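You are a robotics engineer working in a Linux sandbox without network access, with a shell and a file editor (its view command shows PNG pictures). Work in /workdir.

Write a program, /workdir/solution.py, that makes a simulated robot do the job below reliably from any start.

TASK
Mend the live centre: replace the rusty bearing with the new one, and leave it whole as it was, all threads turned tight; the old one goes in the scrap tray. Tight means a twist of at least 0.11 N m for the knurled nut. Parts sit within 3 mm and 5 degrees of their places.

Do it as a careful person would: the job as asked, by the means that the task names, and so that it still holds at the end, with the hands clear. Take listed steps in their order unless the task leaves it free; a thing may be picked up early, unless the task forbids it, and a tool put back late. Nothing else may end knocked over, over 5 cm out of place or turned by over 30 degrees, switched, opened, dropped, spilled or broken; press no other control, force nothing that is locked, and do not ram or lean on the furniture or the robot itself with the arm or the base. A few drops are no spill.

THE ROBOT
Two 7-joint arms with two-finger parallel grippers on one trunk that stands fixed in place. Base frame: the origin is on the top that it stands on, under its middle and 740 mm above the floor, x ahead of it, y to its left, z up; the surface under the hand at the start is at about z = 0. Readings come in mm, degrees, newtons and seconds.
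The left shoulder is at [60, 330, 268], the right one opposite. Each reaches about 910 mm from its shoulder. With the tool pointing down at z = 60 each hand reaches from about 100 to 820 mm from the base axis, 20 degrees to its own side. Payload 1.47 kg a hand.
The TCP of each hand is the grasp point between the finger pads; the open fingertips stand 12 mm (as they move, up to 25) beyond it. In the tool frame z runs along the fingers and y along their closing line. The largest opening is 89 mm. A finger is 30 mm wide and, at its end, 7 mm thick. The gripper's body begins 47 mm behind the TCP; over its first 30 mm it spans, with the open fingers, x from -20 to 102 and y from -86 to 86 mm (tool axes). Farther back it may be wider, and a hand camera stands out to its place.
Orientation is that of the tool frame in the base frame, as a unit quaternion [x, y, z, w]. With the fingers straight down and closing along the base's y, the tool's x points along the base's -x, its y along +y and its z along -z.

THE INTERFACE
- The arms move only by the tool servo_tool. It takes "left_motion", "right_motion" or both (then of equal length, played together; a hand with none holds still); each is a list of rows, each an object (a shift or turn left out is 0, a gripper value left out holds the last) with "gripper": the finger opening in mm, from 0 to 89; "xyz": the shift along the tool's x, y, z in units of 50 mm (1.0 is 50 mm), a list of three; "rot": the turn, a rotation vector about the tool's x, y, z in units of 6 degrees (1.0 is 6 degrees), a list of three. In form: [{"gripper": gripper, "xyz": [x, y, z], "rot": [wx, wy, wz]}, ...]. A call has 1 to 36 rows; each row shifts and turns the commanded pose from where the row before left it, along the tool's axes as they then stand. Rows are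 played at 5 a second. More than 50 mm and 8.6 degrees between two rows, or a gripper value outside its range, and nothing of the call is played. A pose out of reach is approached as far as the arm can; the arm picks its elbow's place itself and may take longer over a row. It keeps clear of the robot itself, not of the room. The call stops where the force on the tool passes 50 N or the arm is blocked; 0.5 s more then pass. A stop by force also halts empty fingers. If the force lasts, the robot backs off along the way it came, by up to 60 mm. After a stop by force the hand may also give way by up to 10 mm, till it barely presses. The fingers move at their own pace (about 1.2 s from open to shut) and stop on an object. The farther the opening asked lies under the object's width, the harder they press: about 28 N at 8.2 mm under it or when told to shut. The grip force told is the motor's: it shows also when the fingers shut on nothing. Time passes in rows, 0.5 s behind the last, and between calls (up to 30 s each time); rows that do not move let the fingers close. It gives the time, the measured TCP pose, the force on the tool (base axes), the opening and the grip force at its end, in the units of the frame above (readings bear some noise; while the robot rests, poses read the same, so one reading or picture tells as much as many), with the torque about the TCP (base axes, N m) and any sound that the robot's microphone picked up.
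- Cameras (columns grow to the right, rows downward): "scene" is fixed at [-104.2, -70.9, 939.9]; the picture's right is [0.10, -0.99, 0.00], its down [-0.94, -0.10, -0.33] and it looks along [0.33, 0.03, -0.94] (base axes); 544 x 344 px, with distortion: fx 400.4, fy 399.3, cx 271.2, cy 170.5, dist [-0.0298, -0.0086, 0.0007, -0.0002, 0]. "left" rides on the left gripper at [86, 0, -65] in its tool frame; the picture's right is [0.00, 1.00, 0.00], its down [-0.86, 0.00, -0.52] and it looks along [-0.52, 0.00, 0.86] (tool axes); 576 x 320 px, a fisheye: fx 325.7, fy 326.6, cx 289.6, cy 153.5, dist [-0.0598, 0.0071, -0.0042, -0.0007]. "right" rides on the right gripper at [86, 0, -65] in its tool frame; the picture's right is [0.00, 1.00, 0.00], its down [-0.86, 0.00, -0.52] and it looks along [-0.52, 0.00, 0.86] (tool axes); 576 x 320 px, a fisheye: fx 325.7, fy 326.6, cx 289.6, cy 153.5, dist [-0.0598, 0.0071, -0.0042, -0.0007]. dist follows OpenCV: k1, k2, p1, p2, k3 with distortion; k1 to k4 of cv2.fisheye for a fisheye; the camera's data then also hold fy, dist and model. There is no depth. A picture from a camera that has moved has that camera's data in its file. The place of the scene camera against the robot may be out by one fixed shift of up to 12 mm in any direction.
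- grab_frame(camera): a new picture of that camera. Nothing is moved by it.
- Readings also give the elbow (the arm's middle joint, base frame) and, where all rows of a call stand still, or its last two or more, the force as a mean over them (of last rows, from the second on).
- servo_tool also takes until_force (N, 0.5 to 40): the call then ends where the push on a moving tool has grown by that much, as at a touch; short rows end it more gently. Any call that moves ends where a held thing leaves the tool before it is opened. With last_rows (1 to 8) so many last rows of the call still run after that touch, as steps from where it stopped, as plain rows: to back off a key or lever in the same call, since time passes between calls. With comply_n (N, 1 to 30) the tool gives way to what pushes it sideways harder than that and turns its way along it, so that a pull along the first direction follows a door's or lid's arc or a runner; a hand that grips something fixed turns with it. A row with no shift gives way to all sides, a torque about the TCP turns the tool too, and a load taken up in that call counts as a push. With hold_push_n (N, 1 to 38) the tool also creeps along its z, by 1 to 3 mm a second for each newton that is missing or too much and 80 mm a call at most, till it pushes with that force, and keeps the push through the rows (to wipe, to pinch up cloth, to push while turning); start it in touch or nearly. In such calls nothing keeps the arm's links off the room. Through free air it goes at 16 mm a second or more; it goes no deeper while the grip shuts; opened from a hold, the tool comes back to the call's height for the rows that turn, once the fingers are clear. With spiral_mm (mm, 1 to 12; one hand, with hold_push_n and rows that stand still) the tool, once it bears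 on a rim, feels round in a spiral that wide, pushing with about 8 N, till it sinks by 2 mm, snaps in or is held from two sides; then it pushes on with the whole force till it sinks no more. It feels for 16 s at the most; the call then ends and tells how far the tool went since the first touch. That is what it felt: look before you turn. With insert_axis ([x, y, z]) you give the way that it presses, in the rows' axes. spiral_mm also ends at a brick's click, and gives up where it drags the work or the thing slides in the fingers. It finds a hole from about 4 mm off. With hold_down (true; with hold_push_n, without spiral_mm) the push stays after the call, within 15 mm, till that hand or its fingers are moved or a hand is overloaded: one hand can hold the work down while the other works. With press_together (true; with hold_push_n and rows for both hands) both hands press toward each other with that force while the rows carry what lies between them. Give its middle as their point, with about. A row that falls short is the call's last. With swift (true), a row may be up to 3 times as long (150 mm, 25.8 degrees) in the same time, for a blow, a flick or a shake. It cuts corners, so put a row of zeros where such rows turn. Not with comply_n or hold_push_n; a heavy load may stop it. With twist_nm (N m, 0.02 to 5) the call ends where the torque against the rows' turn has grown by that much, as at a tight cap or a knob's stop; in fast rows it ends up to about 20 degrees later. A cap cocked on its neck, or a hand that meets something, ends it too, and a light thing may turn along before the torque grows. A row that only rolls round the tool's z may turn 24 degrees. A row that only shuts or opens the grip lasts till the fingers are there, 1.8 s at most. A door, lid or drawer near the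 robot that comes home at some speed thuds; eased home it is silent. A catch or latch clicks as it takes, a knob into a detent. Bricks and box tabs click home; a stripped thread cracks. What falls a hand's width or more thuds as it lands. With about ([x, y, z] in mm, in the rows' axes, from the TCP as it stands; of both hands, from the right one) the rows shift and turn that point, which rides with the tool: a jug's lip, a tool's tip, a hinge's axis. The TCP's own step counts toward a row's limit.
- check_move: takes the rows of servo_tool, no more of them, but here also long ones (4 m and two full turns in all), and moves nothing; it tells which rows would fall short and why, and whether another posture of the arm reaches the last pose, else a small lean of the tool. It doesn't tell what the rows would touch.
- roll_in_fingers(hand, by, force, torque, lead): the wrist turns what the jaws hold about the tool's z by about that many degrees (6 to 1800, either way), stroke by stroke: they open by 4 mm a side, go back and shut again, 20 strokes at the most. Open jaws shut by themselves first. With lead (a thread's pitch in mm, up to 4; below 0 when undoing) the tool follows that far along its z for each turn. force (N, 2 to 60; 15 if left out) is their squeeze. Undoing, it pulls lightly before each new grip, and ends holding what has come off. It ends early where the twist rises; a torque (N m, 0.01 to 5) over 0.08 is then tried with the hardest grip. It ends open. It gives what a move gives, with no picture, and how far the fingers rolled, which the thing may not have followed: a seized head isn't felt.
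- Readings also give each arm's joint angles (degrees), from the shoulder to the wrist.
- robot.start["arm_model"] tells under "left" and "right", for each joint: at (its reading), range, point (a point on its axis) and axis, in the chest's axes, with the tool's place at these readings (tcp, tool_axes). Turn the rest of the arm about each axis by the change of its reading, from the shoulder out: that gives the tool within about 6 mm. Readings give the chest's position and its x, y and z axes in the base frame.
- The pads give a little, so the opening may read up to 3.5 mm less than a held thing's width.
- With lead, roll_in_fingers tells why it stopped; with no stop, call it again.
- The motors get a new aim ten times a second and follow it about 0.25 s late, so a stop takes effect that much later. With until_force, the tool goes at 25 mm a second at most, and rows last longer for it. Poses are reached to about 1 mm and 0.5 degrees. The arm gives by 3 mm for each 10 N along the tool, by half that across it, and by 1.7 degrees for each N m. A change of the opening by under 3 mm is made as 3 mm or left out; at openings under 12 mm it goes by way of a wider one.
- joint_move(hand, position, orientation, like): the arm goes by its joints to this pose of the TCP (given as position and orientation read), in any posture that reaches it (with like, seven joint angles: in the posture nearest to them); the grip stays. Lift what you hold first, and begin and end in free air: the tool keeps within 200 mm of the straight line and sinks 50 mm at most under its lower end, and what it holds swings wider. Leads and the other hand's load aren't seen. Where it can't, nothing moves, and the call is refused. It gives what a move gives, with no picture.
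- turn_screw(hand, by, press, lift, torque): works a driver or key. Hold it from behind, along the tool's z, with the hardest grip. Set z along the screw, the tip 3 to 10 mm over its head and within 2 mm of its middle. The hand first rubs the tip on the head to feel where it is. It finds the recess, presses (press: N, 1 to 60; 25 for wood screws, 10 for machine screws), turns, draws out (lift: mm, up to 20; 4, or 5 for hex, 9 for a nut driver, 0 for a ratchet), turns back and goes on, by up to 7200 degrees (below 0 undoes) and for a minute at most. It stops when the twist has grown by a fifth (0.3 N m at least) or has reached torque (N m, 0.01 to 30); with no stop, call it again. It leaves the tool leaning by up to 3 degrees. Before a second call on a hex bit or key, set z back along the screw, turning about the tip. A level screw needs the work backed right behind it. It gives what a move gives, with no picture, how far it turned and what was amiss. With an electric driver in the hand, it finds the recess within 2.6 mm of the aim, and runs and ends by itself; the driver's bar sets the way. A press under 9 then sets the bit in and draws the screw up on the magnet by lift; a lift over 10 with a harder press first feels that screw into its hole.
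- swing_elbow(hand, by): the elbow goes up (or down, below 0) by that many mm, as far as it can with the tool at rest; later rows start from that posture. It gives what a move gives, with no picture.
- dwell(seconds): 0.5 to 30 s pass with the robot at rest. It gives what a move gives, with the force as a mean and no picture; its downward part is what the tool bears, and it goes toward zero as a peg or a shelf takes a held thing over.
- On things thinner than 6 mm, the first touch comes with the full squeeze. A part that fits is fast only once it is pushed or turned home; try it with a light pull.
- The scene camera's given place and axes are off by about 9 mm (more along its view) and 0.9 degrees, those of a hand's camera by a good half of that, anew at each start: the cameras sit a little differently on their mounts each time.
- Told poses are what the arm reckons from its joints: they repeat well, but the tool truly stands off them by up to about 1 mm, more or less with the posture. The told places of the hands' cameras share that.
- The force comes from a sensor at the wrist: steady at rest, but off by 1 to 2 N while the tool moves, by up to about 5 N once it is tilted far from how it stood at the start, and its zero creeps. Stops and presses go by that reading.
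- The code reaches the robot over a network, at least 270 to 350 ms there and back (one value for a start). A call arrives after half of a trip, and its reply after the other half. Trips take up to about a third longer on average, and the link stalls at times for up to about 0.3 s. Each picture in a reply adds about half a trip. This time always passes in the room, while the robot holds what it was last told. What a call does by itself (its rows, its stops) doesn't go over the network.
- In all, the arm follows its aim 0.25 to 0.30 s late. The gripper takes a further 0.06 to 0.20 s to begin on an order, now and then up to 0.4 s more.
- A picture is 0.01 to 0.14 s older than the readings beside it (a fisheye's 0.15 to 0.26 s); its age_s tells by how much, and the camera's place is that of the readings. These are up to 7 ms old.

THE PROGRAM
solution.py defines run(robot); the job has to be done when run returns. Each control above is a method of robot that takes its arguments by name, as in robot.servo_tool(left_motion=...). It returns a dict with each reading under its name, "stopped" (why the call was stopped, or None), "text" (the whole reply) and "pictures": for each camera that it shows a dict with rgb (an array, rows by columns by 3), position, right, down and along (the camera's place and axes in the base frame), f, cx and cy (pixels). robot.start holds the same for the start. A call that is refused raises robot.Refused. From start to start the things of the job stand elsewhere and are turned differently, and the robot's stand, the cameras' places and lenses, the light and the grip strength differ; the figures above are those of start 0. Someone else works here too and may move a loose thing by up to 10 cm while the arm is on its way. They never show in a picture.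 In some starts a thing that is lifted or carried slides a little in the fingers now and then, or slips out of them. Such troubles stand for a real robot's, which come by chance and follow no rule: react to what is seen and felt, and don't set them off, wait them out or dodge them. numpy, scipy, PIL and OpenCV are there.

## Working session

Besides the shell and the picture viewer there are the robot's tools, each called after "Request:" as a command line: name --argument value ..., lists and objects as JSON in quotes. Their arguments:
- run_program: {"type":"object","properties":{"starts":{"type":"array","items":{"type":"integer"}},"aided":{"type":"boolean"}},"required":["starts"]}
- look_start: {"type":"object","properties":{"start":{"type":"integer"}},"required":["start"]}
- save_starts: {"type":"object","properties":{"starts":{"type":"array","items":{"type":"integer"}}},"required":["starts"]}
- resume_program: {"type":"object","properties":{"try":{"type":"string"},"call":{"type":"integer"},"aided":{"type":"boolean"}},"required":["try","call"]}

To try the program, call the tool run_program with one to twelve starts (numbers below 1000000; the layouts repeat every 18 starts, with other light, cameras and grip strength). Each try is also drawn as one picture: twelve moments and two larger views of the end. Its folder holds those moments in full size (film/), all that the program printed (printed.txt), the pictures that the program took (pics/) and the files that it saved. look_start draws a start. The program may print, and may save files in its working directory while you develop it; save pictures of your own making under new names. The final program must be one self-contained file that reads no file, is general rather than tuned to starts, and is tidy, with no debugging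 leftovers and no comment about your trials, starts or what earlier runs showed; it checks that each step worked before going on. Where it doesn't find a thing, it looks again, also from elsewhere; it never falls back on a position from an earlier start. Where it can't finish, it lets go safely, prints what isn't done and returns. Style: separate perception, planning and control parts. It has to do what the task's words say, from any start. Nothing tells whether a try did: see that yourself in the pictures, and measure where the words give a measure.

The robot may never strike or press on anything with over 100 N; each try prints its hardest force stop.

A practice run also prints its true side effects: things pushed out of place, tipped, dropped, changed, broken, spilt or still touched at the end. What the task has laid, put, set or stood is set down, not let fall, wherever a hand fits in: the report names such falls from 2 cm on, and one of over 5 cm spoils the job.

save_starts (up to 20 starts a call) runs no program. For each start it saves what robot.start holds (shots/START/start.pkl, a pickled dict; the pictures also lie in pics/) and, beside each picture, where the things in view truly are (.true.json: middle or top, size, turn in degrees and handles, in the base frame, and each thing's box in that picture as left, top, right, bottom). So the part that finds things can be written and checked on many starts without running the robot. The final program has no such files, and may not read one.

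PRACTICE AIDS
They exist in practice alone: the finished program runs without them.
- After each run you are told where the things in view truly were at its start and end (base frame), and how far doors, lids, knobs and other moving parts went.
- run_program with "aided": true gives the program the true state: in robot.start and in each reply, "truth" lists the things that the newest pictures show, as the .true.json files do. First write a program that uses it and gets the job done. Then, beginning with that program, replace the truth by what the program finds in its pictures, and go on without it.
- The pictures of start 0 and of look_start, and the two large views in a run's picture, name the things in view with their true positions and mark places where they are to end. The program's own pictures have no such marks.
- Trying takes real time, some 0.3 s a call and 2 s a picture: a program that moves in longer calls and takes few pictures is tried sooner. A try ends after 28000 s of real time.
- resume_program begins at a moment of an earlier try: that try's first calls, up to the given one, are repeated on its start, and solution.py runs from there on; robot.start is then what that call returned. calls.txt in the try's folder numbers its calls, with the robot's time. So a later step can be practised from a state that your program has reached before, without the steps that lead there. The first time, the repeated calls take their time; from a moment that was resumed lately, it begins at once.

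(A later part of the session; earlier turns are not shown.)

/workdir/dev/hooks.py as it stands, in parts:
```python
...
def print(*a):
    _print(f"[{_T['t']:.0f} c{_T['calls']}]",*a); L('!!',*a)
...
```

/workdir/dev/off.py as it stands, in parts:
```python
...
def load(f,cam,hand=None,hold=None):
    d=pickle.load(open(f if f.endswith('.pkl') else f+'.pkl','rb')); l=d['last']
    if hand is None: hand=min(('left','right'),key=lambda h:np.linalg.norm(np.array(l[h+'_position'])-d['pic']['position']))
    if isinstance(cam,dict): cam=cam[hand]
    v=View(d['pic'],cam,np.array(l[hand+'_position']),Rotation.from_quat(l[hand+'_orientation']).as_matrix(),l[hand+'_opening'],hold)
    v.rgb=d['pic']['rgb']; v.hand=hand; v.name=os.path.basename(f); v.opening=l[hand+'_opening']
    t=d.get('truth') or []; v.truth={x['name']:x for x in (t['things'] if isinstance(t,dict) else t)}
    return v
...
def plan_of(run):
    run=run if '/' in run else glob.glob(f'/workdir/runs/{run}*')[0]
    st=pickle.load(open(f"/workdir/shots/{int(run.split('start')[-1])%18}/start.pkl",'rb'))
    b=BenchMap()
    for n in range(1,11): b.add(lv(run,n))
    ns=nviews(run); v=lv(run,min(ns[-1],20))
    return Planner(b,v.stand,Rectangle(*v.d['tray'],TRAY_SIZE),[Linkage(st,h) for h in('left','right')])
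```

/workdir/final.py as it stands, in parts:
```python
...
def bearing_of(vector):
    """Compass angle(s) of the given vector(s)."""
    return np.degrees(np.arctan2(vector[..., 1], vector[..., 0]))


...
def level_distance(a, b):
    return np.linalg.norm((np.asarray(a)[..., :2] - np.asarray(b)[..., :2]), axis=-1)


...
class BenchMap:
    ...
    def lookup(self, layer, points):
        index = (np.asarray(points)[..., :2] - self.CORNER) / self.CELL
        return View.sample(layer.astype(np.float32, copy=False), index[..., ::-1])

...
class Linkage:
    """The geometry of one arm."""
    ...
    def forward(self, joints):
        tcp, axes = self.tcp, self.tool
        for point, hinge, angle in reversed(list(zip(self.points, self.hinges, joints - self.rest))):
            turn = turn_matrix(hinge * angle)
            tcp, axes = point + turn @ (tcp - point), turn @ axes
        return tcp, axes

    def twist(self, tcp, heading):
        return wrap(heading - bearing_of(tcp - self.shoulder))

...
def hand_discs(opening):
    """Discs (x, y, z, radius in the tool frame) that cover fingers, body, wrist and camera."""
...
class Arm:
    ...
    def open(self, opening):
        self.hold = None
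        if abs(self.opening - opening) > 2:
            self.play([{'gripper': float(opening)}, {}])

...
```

```bash
cd /workdir && cat src/b_perception.py
```

```text
# ======================================================================================
# Perception: pictures of the hand cameras in, places of things out
# ======================================================================================

def ramp(value, zero, one):
    return np.clip((value - zero) / (one - zero), 0, 1)


class Camera:
    """What is learnt about one hand camera: the colour of the mat in it, and how it sits on its
    mount (a shift and a turn in its own axes)."""

    def __init__(self):
        self.mat_colour = np.array([-0.32, 0.01, 4.7])
        self.mount = np.zeros(6)


class View:
    """One fisheye picture with its colour classes and edges."""

    def __init__(self, picture, camera, tcp, axes, opening, hold=None):
        self.camera, self.tcp, self.axes = camera, tcp, axes
        self.told_place = np.array(picture['position'], float)
        self.told_axes = Rotation.from_matrix(np.array([picture[k] for k in ('right', 'down', 'along')]).T).as_matrix()
        self.focal = np.array([picture['f'], picture['fy']])
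        self.centre = np.array([picture['cx'], picture['cy']])
        self.distortion = np.array(picture['dist'], float)
        rgb = np.asarray(picture['rgb'], np.float32)
        self.colours = self._classify(rgb)
        self.tones = cv2.GaussianBlur(np.sqrt(rgb / 255 + 0.01), (0, 0), 0.6)
        across, along = (cv2.Sobel(self.tones, cv2.CV_32F, *order) / 8 for order in ((1, 0), (0, 1)))
        tensor = np.dstack([(a * b).sum(-1) for a, b in ((across, across), (across, along), (along, along))])
        self.edge_tensor = cv2.GaussianBlur(tensor, (0, 0), 0.7)
        self.everywhere = np.pad(np.ones(np.subtract(rgb.shape[:2], 6), np.float32), 3)
        self.beyond_hand = self.everywhere * self._not_hand(opening, hold)

    def _classify(self, rgb):
        """Colour classes from 0 to 1. The mat gives the white balance and the brightness."""
        logs = np.log(cv2.GaussianBlur(rgb, (0, 0), 0.8) + 4)
        tints = np.dstack([logs[..., 0] - logs[..., 1], logs[..., 2] - logs[..., 1], logs[..., 1]])
        teal = (np.abs(tints - self.camera.mat_colour) < (0.16, 0.16, 0.9)).all(-1)
        if teal.mean() > 0.1:
            self.camera.mat_colour = np.median(tints[teal], 0)
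        red, blue, light = np.moveaxis(tints - self.camera.mat_colour + (-0.32, 0.01, 0), -1, 0).astype(np.float32)
        neutral = ramp(red, -0.22, -0.14) * ramp(red, 0.3, 0.2) * ramp(np.abs(blue), 0.3, 0.2)
        return {
            'mat': ramp(np.abs(red + 0.32), 0.14, 0.1) * ramp(np.abs(blue - 0.01), 0.09, 0.06) * ramp(light, -1.2, -1),
            'red': ramp(red, 0.5, 0.7) * ramp(blue, -0.35, -0.2),
            'rust': ramp(red + 0.35 * blue, 0.1, 0.25) * ramp(blue, -0.2, -0.35),
            'brass': ramp(red + 0.35 * blue, 0.25, 0.1) * ramp(blue, -0.3, -0.5),
            'blue': ramp(blue, 0.15, 0.3) * ramp(red, 0.15, 0),
            'steel': neutral * ramp(light, -0.6, -0.3),
            'grey': neutral * ramp(light, 0.3, 0.1),
            'black': cv2.medianBlur(np.maximum(neutral * ramp(light, 0.15, 0), ramp(light, -1.1, -1.35) * ramp(red, 0.3, 0.2)), 5),
        }

    def _not_hand(self, opening, hold):
        """Zero where the fingers, or what they hold, hide the room."""
        tip, inner = finger_reach(opening) + 3, opening / 2 - 3
        bodies = [[(x, side * (inner + y), z) for x in (-19, 19) for y, z in ((0, tip), (14, tip), (0, -30), (45, -30))]
                  for side in (-1, 1)]
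        if hold:
            bodies.append(1.15 * hold.part.outline.points @ axes_along(hold.place.axis).T + hold.place.middle)
        mask = np.ones(self.tones.shape[:2], np.uint8)
        for body in bodies:
            pixels = self.project(np.array(body, float) @ self.axes.T + self.tcp)
            cv2.fillConvexPoly(mask, cv2.convexHull(np.round(pixels).astype(np.int32)), 0)
        return mask

    def pose(self, mount=None):
        mount = self.camera.mount if mount is None else mount
        return self.told_place + self.told_axes @ mount[:3], self.told_axes @ turn_matrix(mount[3:])

    @property
    def eye(self):
        return self.pose()[0]

    def project(self, points, mount=None):
        eye, axes = self.pose(mount)
        local = (points - eye) @ axes
        off_axis = np.hypot(local[..., 0], local[..., 1]) + 1e-9
        angle = np.minimum(np.arctan2(off_axis, local[..., 2]), 1.4)
        bent = angle * np.polyval([*self.distortion[::-1], 1], angle ** 2)
        return local[..., :2] * (bent / off_axis)[..., None] * self.focal + self.centre

    def on_level(self, pixels, height):
        """Where the rays through these pixels meet the level at this height."""
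        eye, axes = self.pose()
        bent = (pixels - self.centre) / self.focal
        size = angle = np.linalg.norm(bent, axis=-1, keepdims=True)
        for _ in range(6):
            angle = size / np.polyval([*self.distortion[::-1], 1], angle ** 2)
        rays = np.concatenate([unit(bent) * np.sin(angle), np.cos(angle)], -1) @ axes.T
        return eye + rays * (height - eye[2]) / np.minimum(rays[..., 2:], -1e-3)

    def pixels_per_mm(self, point):
        return self.focal[0] / np.linalg.norm(point - self.eye, axis=-1)

    @staticmethod
    def sample(image, pixels, interpolation=cv2.INTER_LINEAR):
        """The values of an image at an array of pixels of any shape; zero outside."""
        flat = pixels.reshape(-1, 2).astype(np.float32)
        block = np.pad(flat, ((0, 1024 - len(flat) % 1024), (0, 0))).reshape(-1, 1024, 2)
        values = cv2.remap(image, block, None, interpolation)
        return values.reshape(-1, *image.shape[2:])[:len(flat)].reshape(pixels.shape[:-1] + image.shape[2:])

    def trace(self, outline, shifts=np.zeros(3), held=False):
        """Pixels and pixel normals of an outline, which of its points are in view and which are sure."""
        points = outline.points + shifts[..., None, :]
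        pixels = self.project(points)
        tangents = unit(self.project(points + 0.1 * outline.tangents) - pixels)
        facing = np.einsum('...mk,mfk->...mf', unit(self.eye - points), outline.normals) > 0.12
        shown = self.sample(self.everywhere if held else self.beyond_hand, pixels) > 0.99
        return pixels, tangents[..., ::-1] * (1, -1), shown & facing.any(-1), shown & (facing & (outline.sure | held)).any(-1)

    def edge_strength(self, pixels, normals):
        """From 0 to 1: how clearly an edge with these normals runs through these pixels."""
        xx, xy, yy = np.moveaxis(self.sample(self.edge_tensor, pixels), -1, 0)
        across = xx * normals[..., 0] ** 2 + 2 * xy * normals[..., 0] * normals[..., 1] + yy * normals[..., 1] ** 2
        excess = np.maximum(np.sqrt(np.abs(across)) - np.sqrt(np.abs(xx + yy - across)), 0)
        return excess / (excess + 0.025)

    def nearest_edges(self, pixels, normals, span):
        """For each pixel the offset along its normal to the best edge within the span, and a weight."""
        offsets = np.arange(-span - 1, span + 1.01, 0.5)
        tones = self.sample(self.tones, pixels[:, None] + offsets[:, None] * normals[:, None], cv2.INTER_CUBIC)
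        slope, offsets = np.linalg.norm(tones[:, 2:] - tones[:, :-2], axis=-1), offsets[2:-2]
        before, middle, after = slope[:, :-2], slope[:, 1:-1], slope[:, 2:]
        peaks = middle * ((middle >= after) & (middle > before))
        best = np.arange(len(pixels)), np.argmax(peaks * np.exp(-1.1 * (offsets / span) ** 2), 1)
        bend = np.minimum(before[best] - 2 * middle[best] + after[best], -1e-9)
        return offsets[best[1]] + np.clip((before[best] - after[best]) / (4 * bend), -0.25, 0.25), ramp(peaks[best], 0.008, 0.03)


# ---- fitting outlines to edges --------------------------------------------------------

def grid(*ranges):
    """All combinations of the values in the ranges, one to a row."""
    return np.stack(np.meshgrid(*ranges, indexing='ij'), -1).reshape(-1, len(ranges)).astype(float)


def around(span, step):
    count = round(span / step)
    return np.arange(-count, count + 1) * step


def outline_scores(view, outline, shifts, held=False):
    """How well the outline lies on edges, for each of many shifts."""
    pixels, normals, shown, sure = view.trace(outline, shifts, held)
    weights = 0.25 * shown + 0.75 * sure
    return (weights * view.edge_strength(pixels, normals)).sum(-1) / (weights.sum(-1) + 4)


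def fit_edges(layout, start, expected, spread, spans=(3, 2, 1.5, 1.5), held=False):
    """Fit parameters so that outlines lie on the edges of pictures.

    layout(parameters) gives a list of (view, outline, mount or None); `expected` and `spread` are
    the prior. Returns the parameters and the share of the sure points that found an edge."""
    def misses(parameters):
        return np.concatenate([((view.project(outline.points, mount) - edge) * normal).sum(-1)
                               for (view, outline, mount), (edge, normal, _, _) in zip(layout(parameters), matches)])

    parameters, spread = np.array(start, float), np.array(spread, float)
    view, outline, _ = layout(parameters)[0]
    blur = 0.4 + 0.25 * view.pixels_per_mm(outline.points.mean(0))  # the rims are rounded
    for span in spans:
        matches = []
        for view, outline, mount in layout(parameters):
            _, normals, shown, sure = view.trace(outline, held=held)
            pixels = view.project(outline.points, mount)
            offsets, weights = view.nearest_edges(pixels, normals, max(span, 2.2 * blur))
            matches.append((pixels + offsets[:, None] * normals, normals, weights * (0.5 * shown + 0.5 * sure), sure))
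        weights, sure = (np.concatenate([match[k] for match in matches]) for k in (2, 3))
        miss = misses(parameters)
        slopes = np.stack([(misses(parameters + step) - miss) / 0.02 for step in 0.02 * np.eye(len(parameters))], 1)
        for scale in (span, span / 2, span / 4):
            trust = weights / (1 + (miss / max(scale, 0.7 * blur)) ** 2)
            step = np.linalg.solve(slopes.T @ (slopes * trust[:, None]) + np.diag(spread ** -2),
                                   (expected - parameters) / spread ** 2 - slopes.T @ (trust * miss))
            parameters, miss = parameters + step, miss + slopes @ step
    return parameters, float((weights * ramp(np.abs(miss), 2 * blur, blur))[sure].sum() / (sure.sum() + 2))


# ---- the stand and the stack on it ----------------------------------------------------

@dataclass(frozen=True)
class Stand:
    """The place of the spindle's axis and the turn of its plate."""
    middle: np.ndarray
    angle: float

    @property
    def plate(self):
        return Rectangle(self.middle, self.angle, PLATE_SIZE)

    def hides(self, stack, eye, points):
        """Whether the stand, or a part on it, lies between the eye and each point."""
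        heights = np.arange(PLATE_TOP + 0.5, 120, 1.0)
        radii = np.zeros_like(heights)
        for radius, bottom, top in STAND_SOLIDS:
            radii = np.maximum(radii, radius * ((heights > bottom) & (heights < top)))
        for part in stack:
            wall = np.array([corner[:2] for corner in part.profile if corner[0] > 0.5 * part.radius][::-1])
            own = heights - part.seat - part.height / 2
            radii = np.maximum(radii, np.interp(own, wall[:, 1], wall[:, 0]) * (np.abs(own) < part.height / 2))
        share = (heights - points[:, 2:]) / (eye[2] - points[:, 2:])
        rays = points[:, None] + share[..., None] * (eye - points)[:, None]
        return ((heights > points[:, 2:] + 0.4) & (level_distance(rays, self.middle) < radii - 0.3)).any(1)

    def outline(self, stack, eye):
        """What shows of the stand and its stack from this eye, about the foot of the spindle."""
        def disc(radius, top, count):
            return Outline.of_profile([(0, top, 'any'), (radius, top, None)], count)

        turn = turn_matrix(UP * self.angle)
        pieces = [disc(BOLT_RADIUS, BOLT_TOP, 12).moved(turn @ (x * BOLTS[0], y * BOLTS[1], 0))
                  for x in (-1, 1) for y in (-1, 1)]
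        pieces += [disc(radius, top, 24) for radius, _, top in STAND_SOLIDS[:2]]
        pieces += [part.outline.moved(part.seated(np.zeros(2)).middle) for part in stack]
        whole = Outline.join(pieces)
        return whole.only(~self.hides(stack, eye, whole.points + at_height(self.middle, 0)))


def align_stand(view, stand, stack, span):
    """Find the stand near the given one in one picture. Returns it with the quality of the fit;
    the height of its middle tells how far the picture's heights are out."""
    step = 1.6 / view.pixels_per_mm(at_height(stand.middle, 50))
    for shifts, turns in ((grid(around(span, step), around(span, step), [0]), [0]),
                          (grid(*[around(2 * step, step)] * 2, around(span / 2, 2 * step)), around(min(span, 12), 1.5))):
        trials = [replace(stand, angle=stand.angle + turn) for turn in turns]
        scores = np.array([outline_scores(view, trial.outline(stack, view.eye), stand.middle + shifts) for trial in trials])
        turn, shift = np.unravel_index(np.argmax(scores), scores.shape)
        stand = Stand(stand.middle + shifts[shift], trials[turn].angle)
    outline, start = stand.outline(stack, view.eye), np.r_[stand.middle, 0]
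    found, quality = fit_edges(lambda p: [(view, outline.moved(p[:3], turn_matrix(UP * p[3])), None)],
                               start, start * (1, 1, 0, 1), (span, span, span / 2, span / 2))
    return Stand(found[:3], stand.angle + found[3]), quality


def calibrate(camera, sightings, stack):
    """Fit the camera's mount and the stand together, from (view, stand as that view shows it) pairs."""
    stand = Stand(at_height(np.mean([seen.middle for _, seen in sightings], 0), 0),
                  float(np.median([seen.angle for _, seen in sightings])))
    spread = np.array([4, 4, 4, 0.6, 0.6, 0.6, 20, 20, 5])
    expected = np.r_[np.zeros(6), stand.middle[:2], 0]
    outlines = [stand.outline(stack, view.eye) for view, _ in sightings]
    targets = [view.project(outline.moved(seen.middle, turn_matrix(UP * (seen.angle - stand.angle))).points)
               for (view, seen), outline in zip(sightings, outlines)]

    def layout(p):
        return [(view, outline.moved(at_height(p[6:], 0), turn_matrix(UP * p[8])), p[:6])
                for (view, _), outline in zip(sightings, outlines)]

    def misses(p):
        return np.concatenate([(view.project(outline.points, mount) - target).ravel() / 3
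                               for (view, outline, mount), target in zip(layout(p), targets)] + [(p - expected) / spread])

    rough = least_squares(misses, expected, loss='soft_l1').x
    found, quality = fit_edges(layout, rough, expected, spread)
    camera.mount = found[:6]
    return Stand(at_height(found[6:], 0), stand.angle + found[8]), quality


# ---- the bench from above -------------------------------------------------------------

class BenchMap:
    """A plan of the bench, gathered from pictures: where bare mat was seen, and how things look."""
    CELL, CORNER, SHAPE = 4.0, np.array([-300.0, -1100.0]), (320, 550)

    def __init__(self):
        self.cells = self.CORNER + self.CELL * grid(*map(np.arange, self.SHAPE)).reshape(*self.SHAPE, 2)
        self.mat = np.zeros(self.SHAPE, bool)

    def rectify(self, view, colour, height):
        """A colour class of a picture laid on the level at this height, and where it is known."""
        points = np.dstack([self.cells, np.full(self.SHAPE, height)])
        pixels = view.project(points)
        known = view.sample(view.beyond_hand, pixels) * (level_distance(points, view.eye) < 1.7 * view.eye[2])
        return view.sample(view.colours[colour], pixels) * known, known

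    def add(self, view):
        seen = (self.rectify(view, 'mat', 0)[0] > 0.5).astype(np.uint8)
        self.mat |= cv2.morphologyEx(seen, cv2.MORPH_OPEN, np.ones((3, 3), np.uint8)) > 0

    def lookup(self, layer, points):
        index = (np.asarray(points)[..., :2] - self.CORNER) / self.CELL
        return View.sample(layer.astype(np.float32, copy=False), index[..., ::-1])

    def find_rectangle(self, views, colour, height, size, near=None):
        """The best rectangle of this colour and size with mat around it, and a score up to 1."""
        def evidence(name, level):
            amount, known = np.sum([self.rectify(view, name, level) for view in views], 0)
            return amount / np.maximum(known, 1e-3), np.minimum(known, 1)

        (inside, known), (mat, _) = evidence(colour, height), evidence('mat', height / 2)
        filling, border = (known * (2 * inside - 1)).astype(np.float32), (known * (mat - inside)).astype(np.float32)
        allowed = True if near is None else level_distance(self.cells, near) < 260
        offsets = grid(*[around(112, self.CELL)] * 2).reshape(57, 57, 2)
        best = None, -1.0
        for angle in np.arange(0.0, 180, 5):
            distance = Rectangle(np.zeros(2), angle, size).distance(offsets)
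            core, band = distance < 0, (distance > 4) & (distance < 24)
            scores = allowed * (cv2.filter2D(filling, -1, core / core.sum()) + cv2.filter2D(border, -1, band / band.sum())) / 2
            cell = np.unravel_index(np.argmax(scores), self.SHAPE)
            if scores[cell] > best[1]:
                best = Rectangle(at_height(self.cells[cell], 0), angle, size), float(scores[cell])
        return best


# ---- loose parts ----------------------------------------------------------------------

UPRIGHT_SPREAD, TUMBLED_SPREAD = (5, 5, 0.5, 0.1, 0.1, 0.1), (5, 5, 2, 15, 15, 15)


def colour_scores(view, part, middles, axes):
    """How much of the part's skin shows the part's colour, for each of many middles."""
    points = middles[..., None, :] + part.skin @ axes.T
    pixels = view.project(points)
    facing = (unit(view.eye - points) * (part.skin_normals @ axes.T)).sum(-1)
    weights = ramp(facing, 0.15, 0.4) * view.sample(view.beyond_hand, pixels)
    return (weights * view.sample(view.colours[part.colour], pixels)).sum(-1) / (weights.sum(-1) + 0.5)


def surround_scores(view, part, middles, axes, plate):
    """How much bare floor shows round the part, for each of many middles; what is out of view counts half."""
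    pixels = view.project(middles[..., None, :] + part.outline.points[::2] @ axes.T)
    outward = direction(np.arange(18) * 20.0)[:, :2]
    ring = np.take_along_axis(pixels, np.argmax(pixels @ outward.T, -2)[..., None], -2)
    ring = ring + outward * (2.5 + 3 * view.pixels_per_mm(middles))[..., None, None]
    floor = np.where(plate.distance(view.on_level(ring, PLATE_TOP)) < 3, 1 - view.sample(view.colours[part.colour], ring),
                     np.maximum(view.sample(view.colours['mat'], ring), view.sample(view.colours['red'], ring)))
    shown = view.sample(view.beyond_hand, ring)
    return (shown * floor + 0.5 * (1 - shown)).mean(-1)


def rough_places(view, part, trials, count, held=False, plate=None):
    """The best few of many trial places, given as (middles, axis) pairs, no two of them alike."""
    ranked = []
    for middles, axis in trials:
        axes = axes_along(axis)
        scores = np.ones(len(middles)) if held else colour_scores(view, part, middles, axes)
        keep = np.argsort(-scores)[:min(4000, (scores > 0.3).sum())]
        if len(keep):
            middles, scores = middles[keep], scores[keep]
            scores *= outline_scores(view, part.outline.moved(np.zeros(3), axes), middles, held)
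            if plate:
                scores *= surround_scores(view, part, middles, axes, plate) ** 2
            ranked += [(scores[i], Place(middles[i], axis)) for i in np.argsort(-scores)[:200]]
    chosen = []
    for _, place in sorted(ranked, key=lambda entry: -entry[0]):
        if all(np.linalg.norm(place.middle - other.middle) > 4 or place.axis @ other.axis < 0.9 for other in chosen):
            chosen.append(place)
            if len(chosen) == count:
                break
    return chosen


def fit_place(views, part, start, spread, stand, expected=None, frame=np.eye(3), held=False):
    """Fit a part's place to the edges in the pictures. `spread` is how far it may be from the expected
    place: along the axes of `frame`, then about them. Returns the place and its share of edges found."""
    expected = expected or start
    base = axes_along(start.axis)
    outlines = [part.outline.only(~stand.hides([], view.eye, part.outline.moved(start.middle, base).points)) for view in views]

    def placed(p):
        return start.middle + frame @ p[:3], turn_matrix(frame @ p[3:]) @ base

    prior = np.r_[(expected.middle - start.middle) @ frame, np.degrees(np.cross(start.axis, expected.axis)) @ frame]
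    found, edges = fit_edges(lambda p: [(view, outline.moved(*placed(p)), None) for view, outline in zip(views, outlines)],
                             np.zeros(6), prior, spread, held=held)
    middle, axes = placed(found)
    return Place(middle, axes[:, 2]), edges


def fit_lying(views, part, start, spread, stand):
    """Fit a loose part. The quality, up to 1, asks for its colour, its edges and bare floor round it."""
    place, edges = fit_place(views, part, start, spread, stand)
    axes = axes_along(place.axis)
    colour = np.mean([colour_scores(view, part, place.middle, axes) for view in views])
    surround = np.mean([surround_scores(view, part, place.middle, axes, stand.plate) for view in views])
    return place, float(ramp(colour, 0.25, 0.65) * (ramp(edges, 0.1, 0.9) + ramp(surround, 0.55, 0.97)) / 2)


def best_of(fits):
    return max(fits, key=lambda fit: fit[1], default=(None, 0.0))


def resting_axes(part):
    """The ways a part can lie other than upright: leaning on something, on its side or upside down."""
    tilts = (25, 55, 90) if part.reversible else (20, 90, 120)
    axes = [math.cos(math.radians(tilt)) * UP + math.sin(math.radians(tilt)) * direction(angle)
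            for tilt in tilts for angle in np.arange(0.0, 180 if tilt == 90 and part.reversible else 360, 30 if tilt < 40 else 18)]
    return axes + ([] if part.reversible else [-UP])


def find_lying(view, part, floors, stand, stack, axes=(UP,)):
    """Look for a loose part in one picture. `floors` lists (height, test) for the levels it may lie on;
    the test tells which points belong to that level."""
    colour = cv2.blur(view.colours[part.colour] * view.beyond_hand, (3, 3))
    reach = 2 * round(part.radius * view.pixels_per_mm(at_height(view.tcp, 0))) + 1
    rows, columns = np.nonzero(cv2.dilate(colour, np.ones((reach, reach), np.uint8))[::2, ::2] > 0.5)
    trials = []
    for height, contains in floors if len(rows) else []:
        pixels = 2.0 * np.c_[columns, rows]
        points = view.on_level(pixels, height + part.height / 2)
        keep = contains(points) & (level_distance(points, view.eye) < 1.8 * view.eye[2])
        pixels = pixels[keep][~stand.hides(stack, view.eye, points[keep])]
        trials += [(view.on_level(pixels, height + part.depth(axis)), axis) for axis in axes if len(pixels)]
    spread, count = (UPRIGHT_SPREAD, 3) if len(axes) == 1 else (TUMBLED_SPREAD, 8)
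    return best_of(fit_lying([view], part, place, spread, stand) for place in rough_places(view, part, trials, count, plate=stand.plate))


def find_on_shaft(view, part, stand):
    """Look for a part anywhere along the spindle, from its seat to the very tip."""
    heights = np.arange(part.seat, TIP_TOP + 1, 0.8) + part.height / 2
    middles = at_height(stand.middle, 0) + grid(around(1, 1), around(1, 1), heights)
    fits = [fit_place([view], part, place, (0.3, 0.3, 3, 1, 1, 0.1), stand) for place in rough_places(view, part, [(middles, UP)], 3)]
    return best_of((place, edges * float(ramp(colour_scores(view, part, place.middle, axes_along(place.axis)), 0.15, 0.5)))
                   for place, edges in fits)


def sight_in_hand(view, hold, stand, shifts, turns, spread):
    """The best fit of the held part, in the tool frame, among shifts and turns from where it was last seen."""
    last = hold.sight or hold.place
    expected = Place(view.tcp + view.axes @ last.middle, view.axes @ last.axis)
    trials = [(expected.middle + shifts @ view.axes.T, turn_matrix(view.axes[:, 1] * turn) @ expected.axis) for turn in turns]
    fits = [fit_place([view], hold.part, start, spread, stand, expected, view.axes, held=True)
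            for start in [expected] + rough_places(view, hold.part, trials, 2, held=True)]
    place, quality = fits[0] if fits[0][1] > best_of(fits)[1] - 0.05 else best_of(fits)
    return Place((place.middle - view.tcp) @ view.axes, place.axis @ view.axes), quality


def learn_hold(view, hold, stand):
    """Note how a part that has just been grasped looks, while it still rests where it lay."""
    sight, quality = sight_in_hand(view, hold, stand, grid(around(2.5, 0.5), around(1.5, 0.5), [0]), [0], (2, 1, 0.02, 0.02, 1, 0.02))
    return replace(hold, sight=sight), quality


def find_in_hand(view, hold, stand):
    """Measure how far the held part has slid, or turned about the closing line, since it was last seen."""
    slides, turns = np.arange(-4, 16, 0.7), around(21, 7)
    sight, quality = sight_in_hand(view, hold, stand, grid([0], [0], slides), turns, (0.02, 0.3, 3, 0.02, 1, 0.02))
    other, other_quality = sight_in_hand(view, hold, stand, grid(around(8, 0.8), [0], slides), turns, (3, 0.3, 3, 0.02, 5, 0.02))
    if other_quality > quality + 0.2:
        sight, quality = other, other_quality
    last = hold.sight or hold.place
    shift, turn = (sight.middle - last.middle) * (1, 0, 1), np.degrees(np.cross(last.axis, sight.axis)) * (0, 1, 0)
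    if np.linalg.norm(shift) < 0.8 and abs(turn[1]) < 3:
        return hold, quality
    return Hold(hold.part, Place(hold.place.middle + shift, turn_matrix(turn * (abs(turn[1]) >= 3)) @ hold.place.axis), sight), quality
```

```bash
cd /workdir && cat dev/hooks.py dev/drop.py dev/off.py dev/ed.py dev/lg.sh; ls runs dev
```

```text
# ---------------------------------------------------------------- practice hooks
import pickle, time, traceback, os
np.set_printoptions(suppress=True, linewidth=220, precision=1)
_log=open('log.txt','w'); _T={'t':0,'n':0,'truth':{},'calls':0}
_print=print
def L(*a):
    _log.write(f"[{_T['t']:.0f} c{_T['calls']}] "+' '.join(str(x) for x in a)+'\n'); _log.flush()
def print(*a):
    _print(f"[{_T['t']:.0f} c{_T['calls']}]",*a); L('!!',*a)
def fmt(x):
    if isinstance(x,Place): return f"P{x.middle}t{x.tilt:.0f}@{bearing_of(x.axis):.0f}"
    if isinstance(x,Pose): return f"{x.tcp}h{wrap(x.heading):.0f}l{x.lean:.0f}"
    if isinstance(x,Hold): return f"H{x.place.middle}u{x.upright_lean:.1f}"+(f"s{x.sight.middle}u{Hold(x.part,x.sight).upright_lean:.1f}" if x.sight else '')
    if isinstance(x,(Stand,Rectangle)): return f"{x.middle}a{x.angle:.1f}"
    if isinstance(x,(Part,Arm)): return x.name
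    if isinstance(x,View): return f"v{x.n}"
    if isinstance(x,(float,np.floating)): return f"{x:.2f}"
    if isinstance(x,(tuple,list)): return '('+' '.join(fmt(y) for y in x[:3])+')'
    if isinstance(x,(np.ndarray,int,bool,str,np.bool_)) or x is None: return str(x)
    return '.'
class Spy:
    def __init__(s,r): s.r=r; s.start=r.start; s.Refused=r.Refused; s.last=r.start
    def __getattr__(s,k):
        def f(**a):
            _T['calls']+=1
            rep=getattr(s.r,k)(**a)
            if 'left_position' in rep: s.last=rep; _T['t']=rep['t']
            tr=rep.get('truth')
            if tr and k=='grab_frame':
                for t in (tr['things'] if isinstance(tr,dict) else tr): _T['truth'][t['name']]=t
            if k=='grab_frame':
                _T['n']+=1; p=dict(rep['pictures'][a['camera']]); _T['pend']={'pic':p,'truth':tr,'last':{k:v for k,v in s.last.items() if k not in('pictures','arm_model','truth','text')}}
            elif k=='check_move':
                if any('short' in x for x in rep): L('   check:',rep['text'].split('\n')[0][:200])
            else:
                h=a.get('hand') or [x for x in a if x.endswith('_motion')][0][:-7]
                R=Rotation.from_quat(rep[h+'_orientation']).as_matrix()
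                L('    ',k[:5],h[0],len(a.get(h+'_motion',[])),{x:v for x,v in a.items() if x in('until_force','twist_nm')} or '',np.array(rep[h+'_position']),f"h{bearing_of(R[:,0]):.0f} l{np.degrees(np.arcsin(R[2,0])):.1f} F",np.array(rep[h+'_contact_force']),'Tz',rep[h+'_ft_torque'][2],'op',rep[h+'_opening'],'q',np.round(rep[h+'_joint angles']).astype(int),(rep['stopped'] or '')[:50],[l for l in rep['text'].split('\n') if not l.startswith(('t:','left','right','chest','stopped','truth'))] or '')
            return rep
        return f
_look=Arm.look
def look(s):
    v=_look(s); v.n=_T['n']; d=_T['pend']; d['mount']=s.camera.mount.copy(); d['mat']=s.camera.mat_colour.copy(); d['hand']=s.name; d['t']=_T['t']; d['call']=_T['calls']
    d['hold']=s.hold and (s.hold.part.name,s.hold.place.middle,s.hold.place.axis); d['sight']=s.hold and s.hold.sight and (s.hold.sight.middle,s.hold.sight.axis)
    pl=_T['job'].plan
    if pl: d['stand']=(pl.stand.middle,pl.stand.angle); d['stack']=[p.name for p in pl.stack]; d['tray']=(pl.tray.middle,pl.tray.angle)
    d['pic']['rgb']=None; pickle.dump(d,open(f'v{v.n:03d}.pkl','wb')); return v
Arm.look=look
def _wrap(owner,name,enter=False):
    g=globals(); f=getattr(owner,name) if owner else g[name]
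    def w(*a,**k):
        args=a[1:] if owner else a
        if enter: L('>',name,*[fmt(x) for x in args])
        t=time.process_time(); r=f(*a,**k)
        if not enter:
            part=next((x.part if isinstance(x,Hold) else x for x in args if isinstance(x,(Part,Hold))),None); tr=part and _T['truth'].get(part.name)
            L('  =',name,*[fmt(x) for x in args if isinstance(x,(View,Part,str))],'->',fmt(r),(f"TRUE{tr['centre']}t{tr['tilt']}"+(f"inhand{(np.array(tr['centre'])-args[0].tcp)@args[0].axes}" if name in('find_in_hand','learn_hold') else '')) if tr else '',f'{time.process_time()-t:.1f}s')
        return r
    setattr(owner,name,w) if owner else g.__setitem__(name,w)
for n in('align_stand','calibrate','find_lying','find_on_shaft','find_in_hand','learn_hold'): _wrap(None,n)
_wrap(BenchMap,'find_rectangle')
for n in('inspect','nut_window','nut_is_caught','tighten','nut_rise'): _wrap(Job,n)
for n in('attempt','find','pick','set_down','lay_aside','lift_off','line_up','thread_on','unscrew','run_down','find_tray','withdraw'): _wrap(Job,n,True)
def run(robot):
    job=_T['job']=Job(Spy(robot))
    try: job.run()
    except Exception: _print(traceback.format_exc()[-1500:]); L(traceback.format_exc())
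    L('END mount',[a.camera.mount for a in job.arms],'cpu',time.process_time())

# ---- recovery practice: let go of a carried part on purpose
import random
_R={'left':3,'rng':None}
_follow=Arm.follow
def follow(s,legs):
    job=_T['job']
    if _R['rng'] is None: _R['rng']=random.Random(int(1000*abs(s.camera.mat_colour).sum()*1000)+SEED)
    r=_R['rng']; poses=[p for leg in legs for p in leg]
    if s.hold and _R['left'] and len(poses)>5 and job.plan and min(level_distance(p.tcp,job.plan.stand.middle) for p in (s.aimed,poses[-1]))<12 and r.random()<P_DROP:
        _R['left']-=1; want=r.uniform(*ZONE); part=s.hold.part
        rows=s._rows(poses,20); tcp,axes=s._aim; d=[]
        for row in rows:
            tcp=tcp+axes@(50*np.array(row['xyz'])); axes=axes@turn_matrix(6*np.array(row['rot'])); d.append(level_distance(tcp,job.plan.stand.middle))
        k=int(np.argmin(np.abs(np.array(d)-want)))
        if k>30: s.play(rows[:k-10]); rows=rows[k-10:]; d=d[k-10:]; k=10
        rows=rows[:k+3]; rows[k]=dict(rows[k],gripper=float(part.width+12)); hold=s.hold
        s.hold=None; s.play(rows+[{}]); s.hold=hold
        _R['last']=part.name; print('DROP',part.name,f'at {d[k]:.0f} mm', 'leaving' if d[0]<d[-1] else 'coming')
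        raise Slipped('dropped on purpose')
    return _follow(s,legs)
Arm.follow=follow
_find=Job.find
def find(s,part):
    try: _find(s,part)
    finally:
        t=_T['truth'].get(part.name); pl=s.plan.loose.get(part)
        print('  found',fmt(pl) if pl else 'on shaft' if part in s.plan.stack else 'nothing','true',t and t['centre'],t and t['tilt'],t and f"d{level_distance(t['centre'],s.plan.stand.middle):.0f}")
Job.find=find
_attempt=Job.attempt
def attempt(s,name,step,tries=8):
    def st():
        if any(t['centre'][2]<-100 for n,t in _T['truth'].items() if n in('knurled nut','steel cone','brass sleeve','sealed bearing','new bearing','rusty bearing')): raise GiveUp('ON THE FLOOR')
        return step()
    return _attempt(s,name,st,tries)
Job.attempt=attempt
SEED,P_DROP,ZONE=1,0.4,(10,110)
import pickle,glob,time,sys,os,json
import numpy as np
for f in ('a_model','b_perception'): exec(compile(open(f'/workdir/src/{f}.py').read(),f,'exec'))
np.set_printoptions(suppress=True,linewidth=220,precision=2)
def load(f,cam,hand=None,hold=None):
    d=pickle.load(open(f if f.endswith('.pkl') else f+'.pkl','rb')); l=d['last']
    if hand is None: hand=min(('left','right'),key=lambda h:np.linalg.norm(np.array(l[h+'_position'])-d['pic']['position']))
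    if isinstance(cam,dict): cam=cam[hand]
    v=View(d['pic'],cam,np.array(l[hand+'_position']),Rotation.from_quat(l[hand+'_orientation']).as_matrix(),l[hand+'_opening'],hold)
    v.rgb=d['pic']['rgb']; v.hand=hand; v.name=os.path.basename(f); v.opening=l[hand+'_opening']
    t=d.get('truth') or []; v.truth={x['name']:x for x in (t['things'] if isinstance(t,dict) else t)}
    return v
def draw(v,outlines,sc=2,held=False,crop=None):
    im=cv2.resize(v.rgb[:,:,::-1],None,fx=sc,fy=sc,interpolation=cv2.INTER_CUBIC)
    for o in outlines:
        px,n,sh,su=v.trace(o,held=held)
        for u,a,b in zip(px,sh,su):
            if a: cv2.circle(im,tuple(np.round(u*sc+(sc-1)/2).astype(int)),1,(0,0,255) if b else (0,255,255),-1)
    if crop is not None:
        c=np.round(v.project(np.array(crop[0]))*sc).astype(int); h=crop[1]
        im=np.pad(im,((h,h),(h,h),(0,0))); c=np.clip(c,0,[576*sc,320*sc]); im=im[c[1]:c[1]+2*h,c[0]:c[0]+2*h].copy()
    cv2.putText(im,v.name[-24:],(4,14),0,.45,(0,255,255),1)
    return im
def sheet(ims,cols,name='/workdir/pics/m.png'):
    ims=list(ims)
    while len(ims)%cols: ims.append(ims[0]*0)
    cv2.imwrite(name,np.vstack([np.hstack(ims[i:i+cols]) for i in range(0,len(ims),cols)]))
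def pout(part,pl): return part.outline.moved(pl.middle,axes_along(pl.axis))
PARTS={p.name:p for p in (NEW,RUSTY,SLEEVE,SEALED,CONE,NUT)}
def lv(run,n):
    """view n of a hooked run"""
    run=run if '/' in run else glob.glob(f'/workdir/runs/{run}*')[0]
    d=pickle.load(open(f'{run}/v{n:03d}.pkl','rb')); l=d['last']; hand=d['hand']
    fs=sorted((f for f in glob.glob(f'{run}/pics/*.json') if not os.path.basename(f).startswith('000_') and 'true' not in f),key=lambda f:int(os.path.basename(f).split('_')[0]))[n-1:]
    assert np.allclose(json.load(open(fs[0]))['position'],d['pic']['position'],atol=.11),fs[0]
    d['pic']['rgb']=cv2.imread(fs[0][:-5]+'.png')[:,:,::-1].copy()
    cam=Camera(); cam.mount=d['mount']
    if 'mat' in d: cam.mat_colour=d['mat']
    elif n>12: cam.mat_colour=lv(run,8 if hand=='right' else 3).camera.mat_colour
    hold=d['hold'] and Hold(PARTS[d['hold'][0]],Place(d['hold'][1],d['hold'][2]),d.get('sight') and Place(*d['sight']))
    v=View(d['pic'],cam,np.array(l[hand+'_position']),Rotation.from_quat(l[hand+'_orientation']).as_matrix(),l[hand+'_opening'],hold)
    v.rgb=d['pic']['rgb']; v.hand=hand; v.name=f'{os.path.basename(run)} v{n}'; v.opening=l[hand+'_opening']; v.hold=hold; v.d=d; v.n=n
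    t=d.get('truth') or []; v.truth={x['name']:x for x in (t['things'] if isinstance(t,dict) else t)}
    if 'stand' in d: v.stand=Stand(*d['stand']); v.stack=[PARTS[n] for n in d['stack']]
    return v
def nviews(run):
    run=run if '/' in run else glob.glob(f'/workdir/runs/{run}*')[0]
    return sorted(int(os.path.basename(f)[1:4]) for f in glob.glob(run+'/v???.pkl'))
exec(compile(open('/workdir/src/c_planning.py').read(),'c','exec'))
def plan_of(run):
    run=run if '/' in run else glob.glob(f'/workdir/runs/{run}*')[0]
    st=pickle.load(open(f"/workdir/shots/{int(run.split('start')[-1])%18}/start.pkl",'rb'))
    b=BenchMap()
    for n in range(1,11): b.add(lv(run,n))
    ns=nviews(run); v=lv(run,min(ns[-1],20))
    return Planner(b,v.stand,Rectangle(*v.d['tray'],TRAY_SIZE),[Linkage(st,h) for h in('left','right')])
def sub(f,a,b,cnt=1):
    f='/workdir/'+f; s=open(f).read(); assert s.count(a)>=1,(f,a); open(f,'w').write(s.replace(a,b) if cnt==0 else s.replace(a,b,cnt))
def between(f,a,b,new):
    f='/workdir/'+f; s=open(f).read(); i=s.index(a); j=s.index(b,i) if b else len(s); open(f,'w').write(s[:i]+new+s[j:])
A,B,C,D,E=('src/'+n+'.py' for n in ('a_model','b_perception','c_planning','d_control','e_job'))
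#!/bin/bash
# lg.sh run from_call to_call [grep]
awk -v a=$2 -v b=$3 '{match($0,/ c[0-9]+\]/); c=substr($0,RSTART+2,RLENGTH-3)+0; if(c>=a&&c<=b)print}' /workdir/runs/$1*/log.txt | grep -E "${4:-.}" | sed -E 's/ q \[[^]]*\]//; s/^\[[0-9]+ //; s/ +/ /g; s/\[ /[/g; s/until_force/uf/; s/stopped in row ([0-9]+) \([a-z ]*\): the/STOP\1/; s/ [0-9.]+s$//; s/servo //' | cut -c1-${W:-170}
dev:
ba1.py
base.py
c1.py
c2.py
drop.py
e1.py
e2.py
e3.py
e4.py
e5.py
e6.py
e7.py
e8.py
e9.py
ed.py
hooks.py
k1.py
kin.py
lg.sh
mont.py
off.py
polar.py
s1.py
s2.py
t1.py
t10.py
t2.py
t3.py
t4.py
t5.py
t6.py
t7.py
t8.py
t9.py
util.py
x1.py

runs:
002_start1
003_start0
004_start0
005_start18
006_start18
007_start18
008_start18
009_start18
010_start18
011_start18
012_start1
012_start11
012_start2
013_start10
013_start11
014_start10
014_start11
015_start11
016_start5
017_start0
017_start5
018_start0
018_start11
018_start2
018_start6
019_start6
020_start1
020_start10
020_start13
020_start2
020_start3
020_start7
021_start12
021_start14
021_start15
021_start16
021_start17
021_start4
021_start8
021_start9
022_start14
022_start19
022_start21
022_start22
022_start24
022_start25
022_start30
022_start35
```

```bash
cd /workdir && python3 -c "
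import cv2,numpy as np
ims=[cv2.imread(f'shots/{i}/pics/000_scene.png') for i in (0,1,2,7,10,11)]
for i,im in zip((0,1,2,7,10,11),ims): cv2.putText(im,str(i),(5,25),0,.8,(0,255,255),2)
cv2.imwrite('pics/m.png',np.vstack([np.hstack(ims[i:i+3]) for i in (0,3)]))
"; python3 - <<'E'
import pickle,numpy as np
np.set_printoptions(suppress=True,precision=1,linewidth=200)
st=pickle.load(open('/workdir/shots/0/start.pkl','rb'))
for h in('left','right'):
    m=st['arm_model'][h]
    for k in m: print(h,k,np.array(m[k]).tolist())
E
```

```text
left at [61.37, -25.47, -23.85, 126.08, -10.24, 77.66, -138.17]
left range [[-175.0, 175.0], [-116.0, 118.0], [-175.0, 175.0], [-3.0, 181.0], [-175.0, 175.0], [-95.0, 178.0], [-175.0, 175.0]]
left point [[60.0, 330.0, 0.0], [60.0, 330.0, 0.0], [-0.4, 440.6, 264.6], [39.0, 412.7, 285.2], [309.7, 189.0, 286.5], [309.7, 189.0, 286.5], [366.3, 138.3, 189.5]]
left axis [[0.0, 0.0, -1.0], [0.8777, 0.4791, 0.0], [0.2061, -0.3775, -0.9028], [0.6278, 0.7587, -0.1739], [-0.7279, 0.6514, 0.2138], [0.6668, 0.7452, -0.0003], [0.0002, 0.0001, 1.0]]
left slides [False, False, False, False, False, False, False]
left tcp [366.3, 138.3, 39.7]
left tool_axes [[-1.0, -0.0002, 0.0002], [-0.0002, 1.0, -0.0001], [-0.0002, -0.0001, -1.0]]
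right at [61.53, -32.31, -24.76, 127.23, -13.08, 82.9, -138.12]
right range [[-175.0, 175.0], [-116.0, 118.0], [-175.0, 175.0], [-3.0, 181.0], [-175.0, 175.0], [-95.0, 178.0], [-175.0, 175.0]]
right point [[60.0, -330.0, 0.0], [60.0, -330.0, 0.0], [-14.6, -467.7, 247.7], [23.9, -442.7, 273.2], [295.5, -222.5, 305.3], [295.5, -222.5, 305.3], [352.1, -171.9, 208.2]]
right axis [[0.0, 0.0, 1.0], [-0.8791, 0.4767, 0.0], [-0.2548, -0.4698, 0.8452], [-0.6296, 0.744, 0.2238], [0.7386, 0.6625, -0.1249], [-0.6678, 0.7443, -0.0008], [-0.0004, -0.0014, -1.0]]
right slides [False, False, False, False, False, False, False]
right tcp [352.0, -172.1, 58.4]
right tool_axes [[-1.0, -0.0003, 0.0004], [-0.0003, 1.0, -0.0014], [-0.0004, -0.0014, -1.0]]
```

View /workdir/pics/m.png

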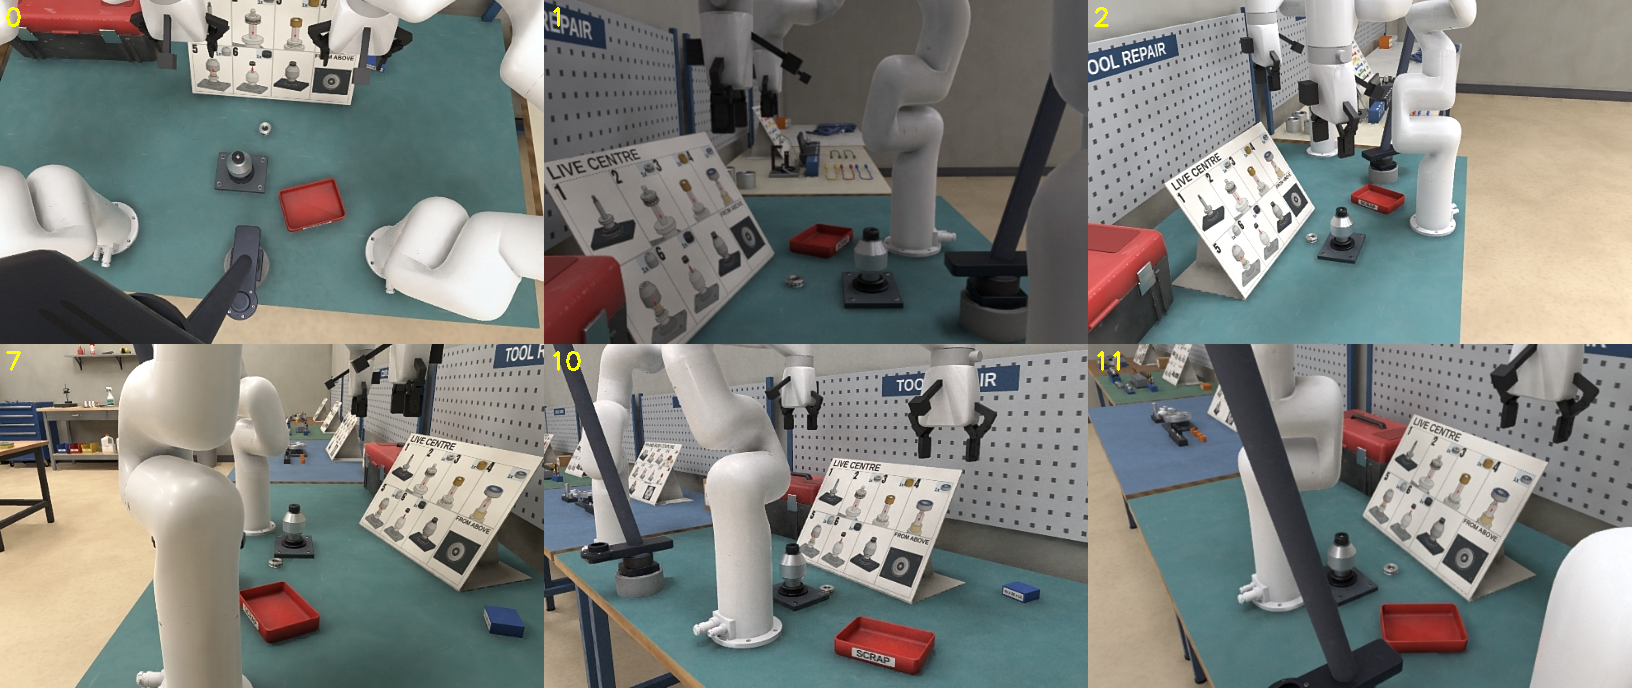

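```bash
cd /workdir && cat > dev/p1.py <<'E'
exec(open('/workdir/dev/off.py').read())
st=pickle.load(open('/workdir/shots/0/start.pkl','rb'))
for h in('left','right'):
  lk=Linkage(st,h)
  for q2 in (-6,):
    for q4 in (93,84,60,50,40,30):
      for q3 in (0,-105,-160):
        q=np.array([75,q2,q3,q4,0,180-q4+(q2*-1)*math.cos(math.radians(q3)),0.])
        tcp,ax=lk.forward(q)
        d=hand_discs(89); c=tcp+d[:,:3]@ax.T
        print(h,q,'r',level_distance(tcp,lk.shoulder).round(),'z',tcp[2].round(),'tool z',ax[:,2],'max r',(level_distance(c,lk.shoulder)+d[:,3]).max().round(),'twist',lk.twist(tcp,bearing_of(ax[:,0])).round())
  break
E
python3 dev/p1.py
```

```text
left [75. -6.  0. 93.  0. 93.  0.] r 436.0 z 413.0 tool z [ 0.  0. -1.] max r 548.0 twist 0.0
left [  75.     -6.   -105.     93.      0.     85.45    0.  ] r 484.0 z 362.0 tool z [ 0.05 -0.09 -0.99] max r 596.0 twist -1.0
left [  75.     -6.   -160.     93.      0.     81.36    0.  ] r 507.0 z 333.0 tool z [ 0.04 -0.   -1.  ] max r 619.0 twist -0.0
left [ 75.  -6.   0.  84.   0. 102.   0.] r 416.0 z 465.0 tool z [ 0.  0. -1.] max r 528.0 twist 0.0
left [  75.     -6.   -105.     84.      0.     94.45    0.  ] r 472.0 z 416.0 tool z [ 0.05 -0.09 -0.99] max r 584.0 twist -2.0
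left [  75.     -6.   -160.     84.      0.     90.36    0.  ] r 499.0 z 387.0 tool z [ 0.04 -0.   -1.  ] max r 611.0 twist -0.0
left [ 75.  -6.   0.  60.   0. 126.   0.] r 329.0 z 582.0 tool z [ 0.  0. -1.] max r 441.0 twist 0.0
left [  75.     -6.   -105.     60.      0.    118.45    0.  ] r 402.0 z 542.0 tool z [ 0.05 -0.09 -0.99] max r 514.0 twist -4.0
left [  75.     -6.   -160.     60.      0.    114.36    0.  ] r 437.0 z 519.0 tool z [ 0.04 -0.   -1.  ] max r 549.0 twist -1.0
left [ 75.  -6.   0.  50.   0. 136.   0.] r 280.0 z 618.0 tool z [ 0.  0. -1.] max r 392.0 twist 0.0
left [  75.     -6.   -105.     50.      0.    128.45    0.  ] r 358.0 z 585.0 tool z [ 0.05 -0.09 -0.99] max r 470.0 twist -5.0
left [  75.     -6.   -160.     50.      0.    124.36    0.  ] r 396.0 z 565.0 tool z [ 0.04 -0.   -1.  ] max r 508.0 twist -2.0
left [ 75.  -6.   0.  40.   0. 146.   0.] r 225.0 z 645.0 tool z [ 0.  0. -1.] max r 337.0 twist 0.0
left [  75.     -6.   -105.     40.      0.    138.45    0.  ] r 308.0 z 619.0 tool z [ 0.05 -0.09 -0.99] max r 420.0 twist -7.0
left [  75.     -6.   -160.     40.      0.    134.36    0.  ] r 348.0 z 602.0 tool z [ 0.04 -0.   -1.  ] max r 460.0 twist -2.0
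left [ 75.  -6.   0.  30.   0. 156.   0.] r 166.0 z 662.0 tool z [ 0.  0. -1.] max r 278.0 twist 0.0
left [  75.     -6.   -105.     30.      0.    148.45    0.  ] r 252.0 z 643.0 tool z [ 0.05 -0.09 -0.99] max r 364.0 twist -9.0
left [  75.     -6.   -160.     30.      0.    144.36    0.  ] r 294.0 z 631.0 tool z [ 0.04 -0.   -1.  ] max r 406.0 twist -3.0
```

```bash
cd /workdir && cat > dev/p2.py <<'E'
exec(open('/workdir/dev/off.py').read())
def post(swing,q4=40):
    first=min(swing+160,105)
    return np.array([first,-6,swing-first,q4,0,180-q4+6*math.cos(math.radians(swing-first)),0])
runs={0:'018_start0',1:'020_start1',2:'020_start2',3:'020_start3',4:'021_start4',6:'019_start6',7:'020_start7',8:'021_start8',9:'021_start9',10:'020_start10',11:'018_start11',12:'021_start12',13:'020_start13',14:'022_start14',15:'021_start15',16:'021_start16',17:'021_start17'}
for k,r in runs.items():
    p=plan_of('/workdir/runs/'+r); st=pickle.load(open(f'/workdir/shots/{k}/start.pkl','rb'))
    for h in('left','right'):
        lk=Linkage(st,h); out=[]
        for s in range(60,-90,-15):
            tcp,ax=lk.forward(post(s)); d=hand_discs(89); c=tcp+d[:,:3]@ax.T
            out.append(int((p.bench.lookup(p.wall,c)-d[:,3]).min()))
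        print(k,h[0],out)
E
python3 dev/p2.py
```

```text
0 l [270, 335, 305, 241, 177, 134, 97, 24, -41, -71]
0 r [270, 335, 301, 246, 169, 93, 25, -47, -75, -103]
1 l [274, 218, 157, 85, 32, 3, -45, -98, -105, -105]
1 r [279, 328, 277, 235, 215, 221, 178, 107, 40, 0]
2 l [316, 343, 324, 287, 232, 158, 79, 0, -67, -105]
2 r [204, 132, 62, -1, -70, -102, -105, -105, -105, -105]
3 l [272, 338, 313, 271, 233, 185, 163, 116, 51, 8]
3 r [270, 275, 211, 137, 60, -14, -73, -105, -105, -105]
4 l [273, 341, 321, 279, 237, 196, 179, 140, 76, 36]
4 r [270, 274, 211, 137, 60, -14, -73, -105, -105, -105]Traceback (most recent call last):
  File "/workdir/dev/p2.py", line 7, in <module>
    p=plan_of('/workdir/runs/'+r); st=pickle.load(open(f'/workdir/shots/{k}/start.pkl','rb'))
  File "<string>", line 54, in plan_of
  File "<string>", line 33, in lv
FileNotFoundError: [Errno 2] No such file or directory: '/workdir/runs/019_start6/v001.pkl'
```

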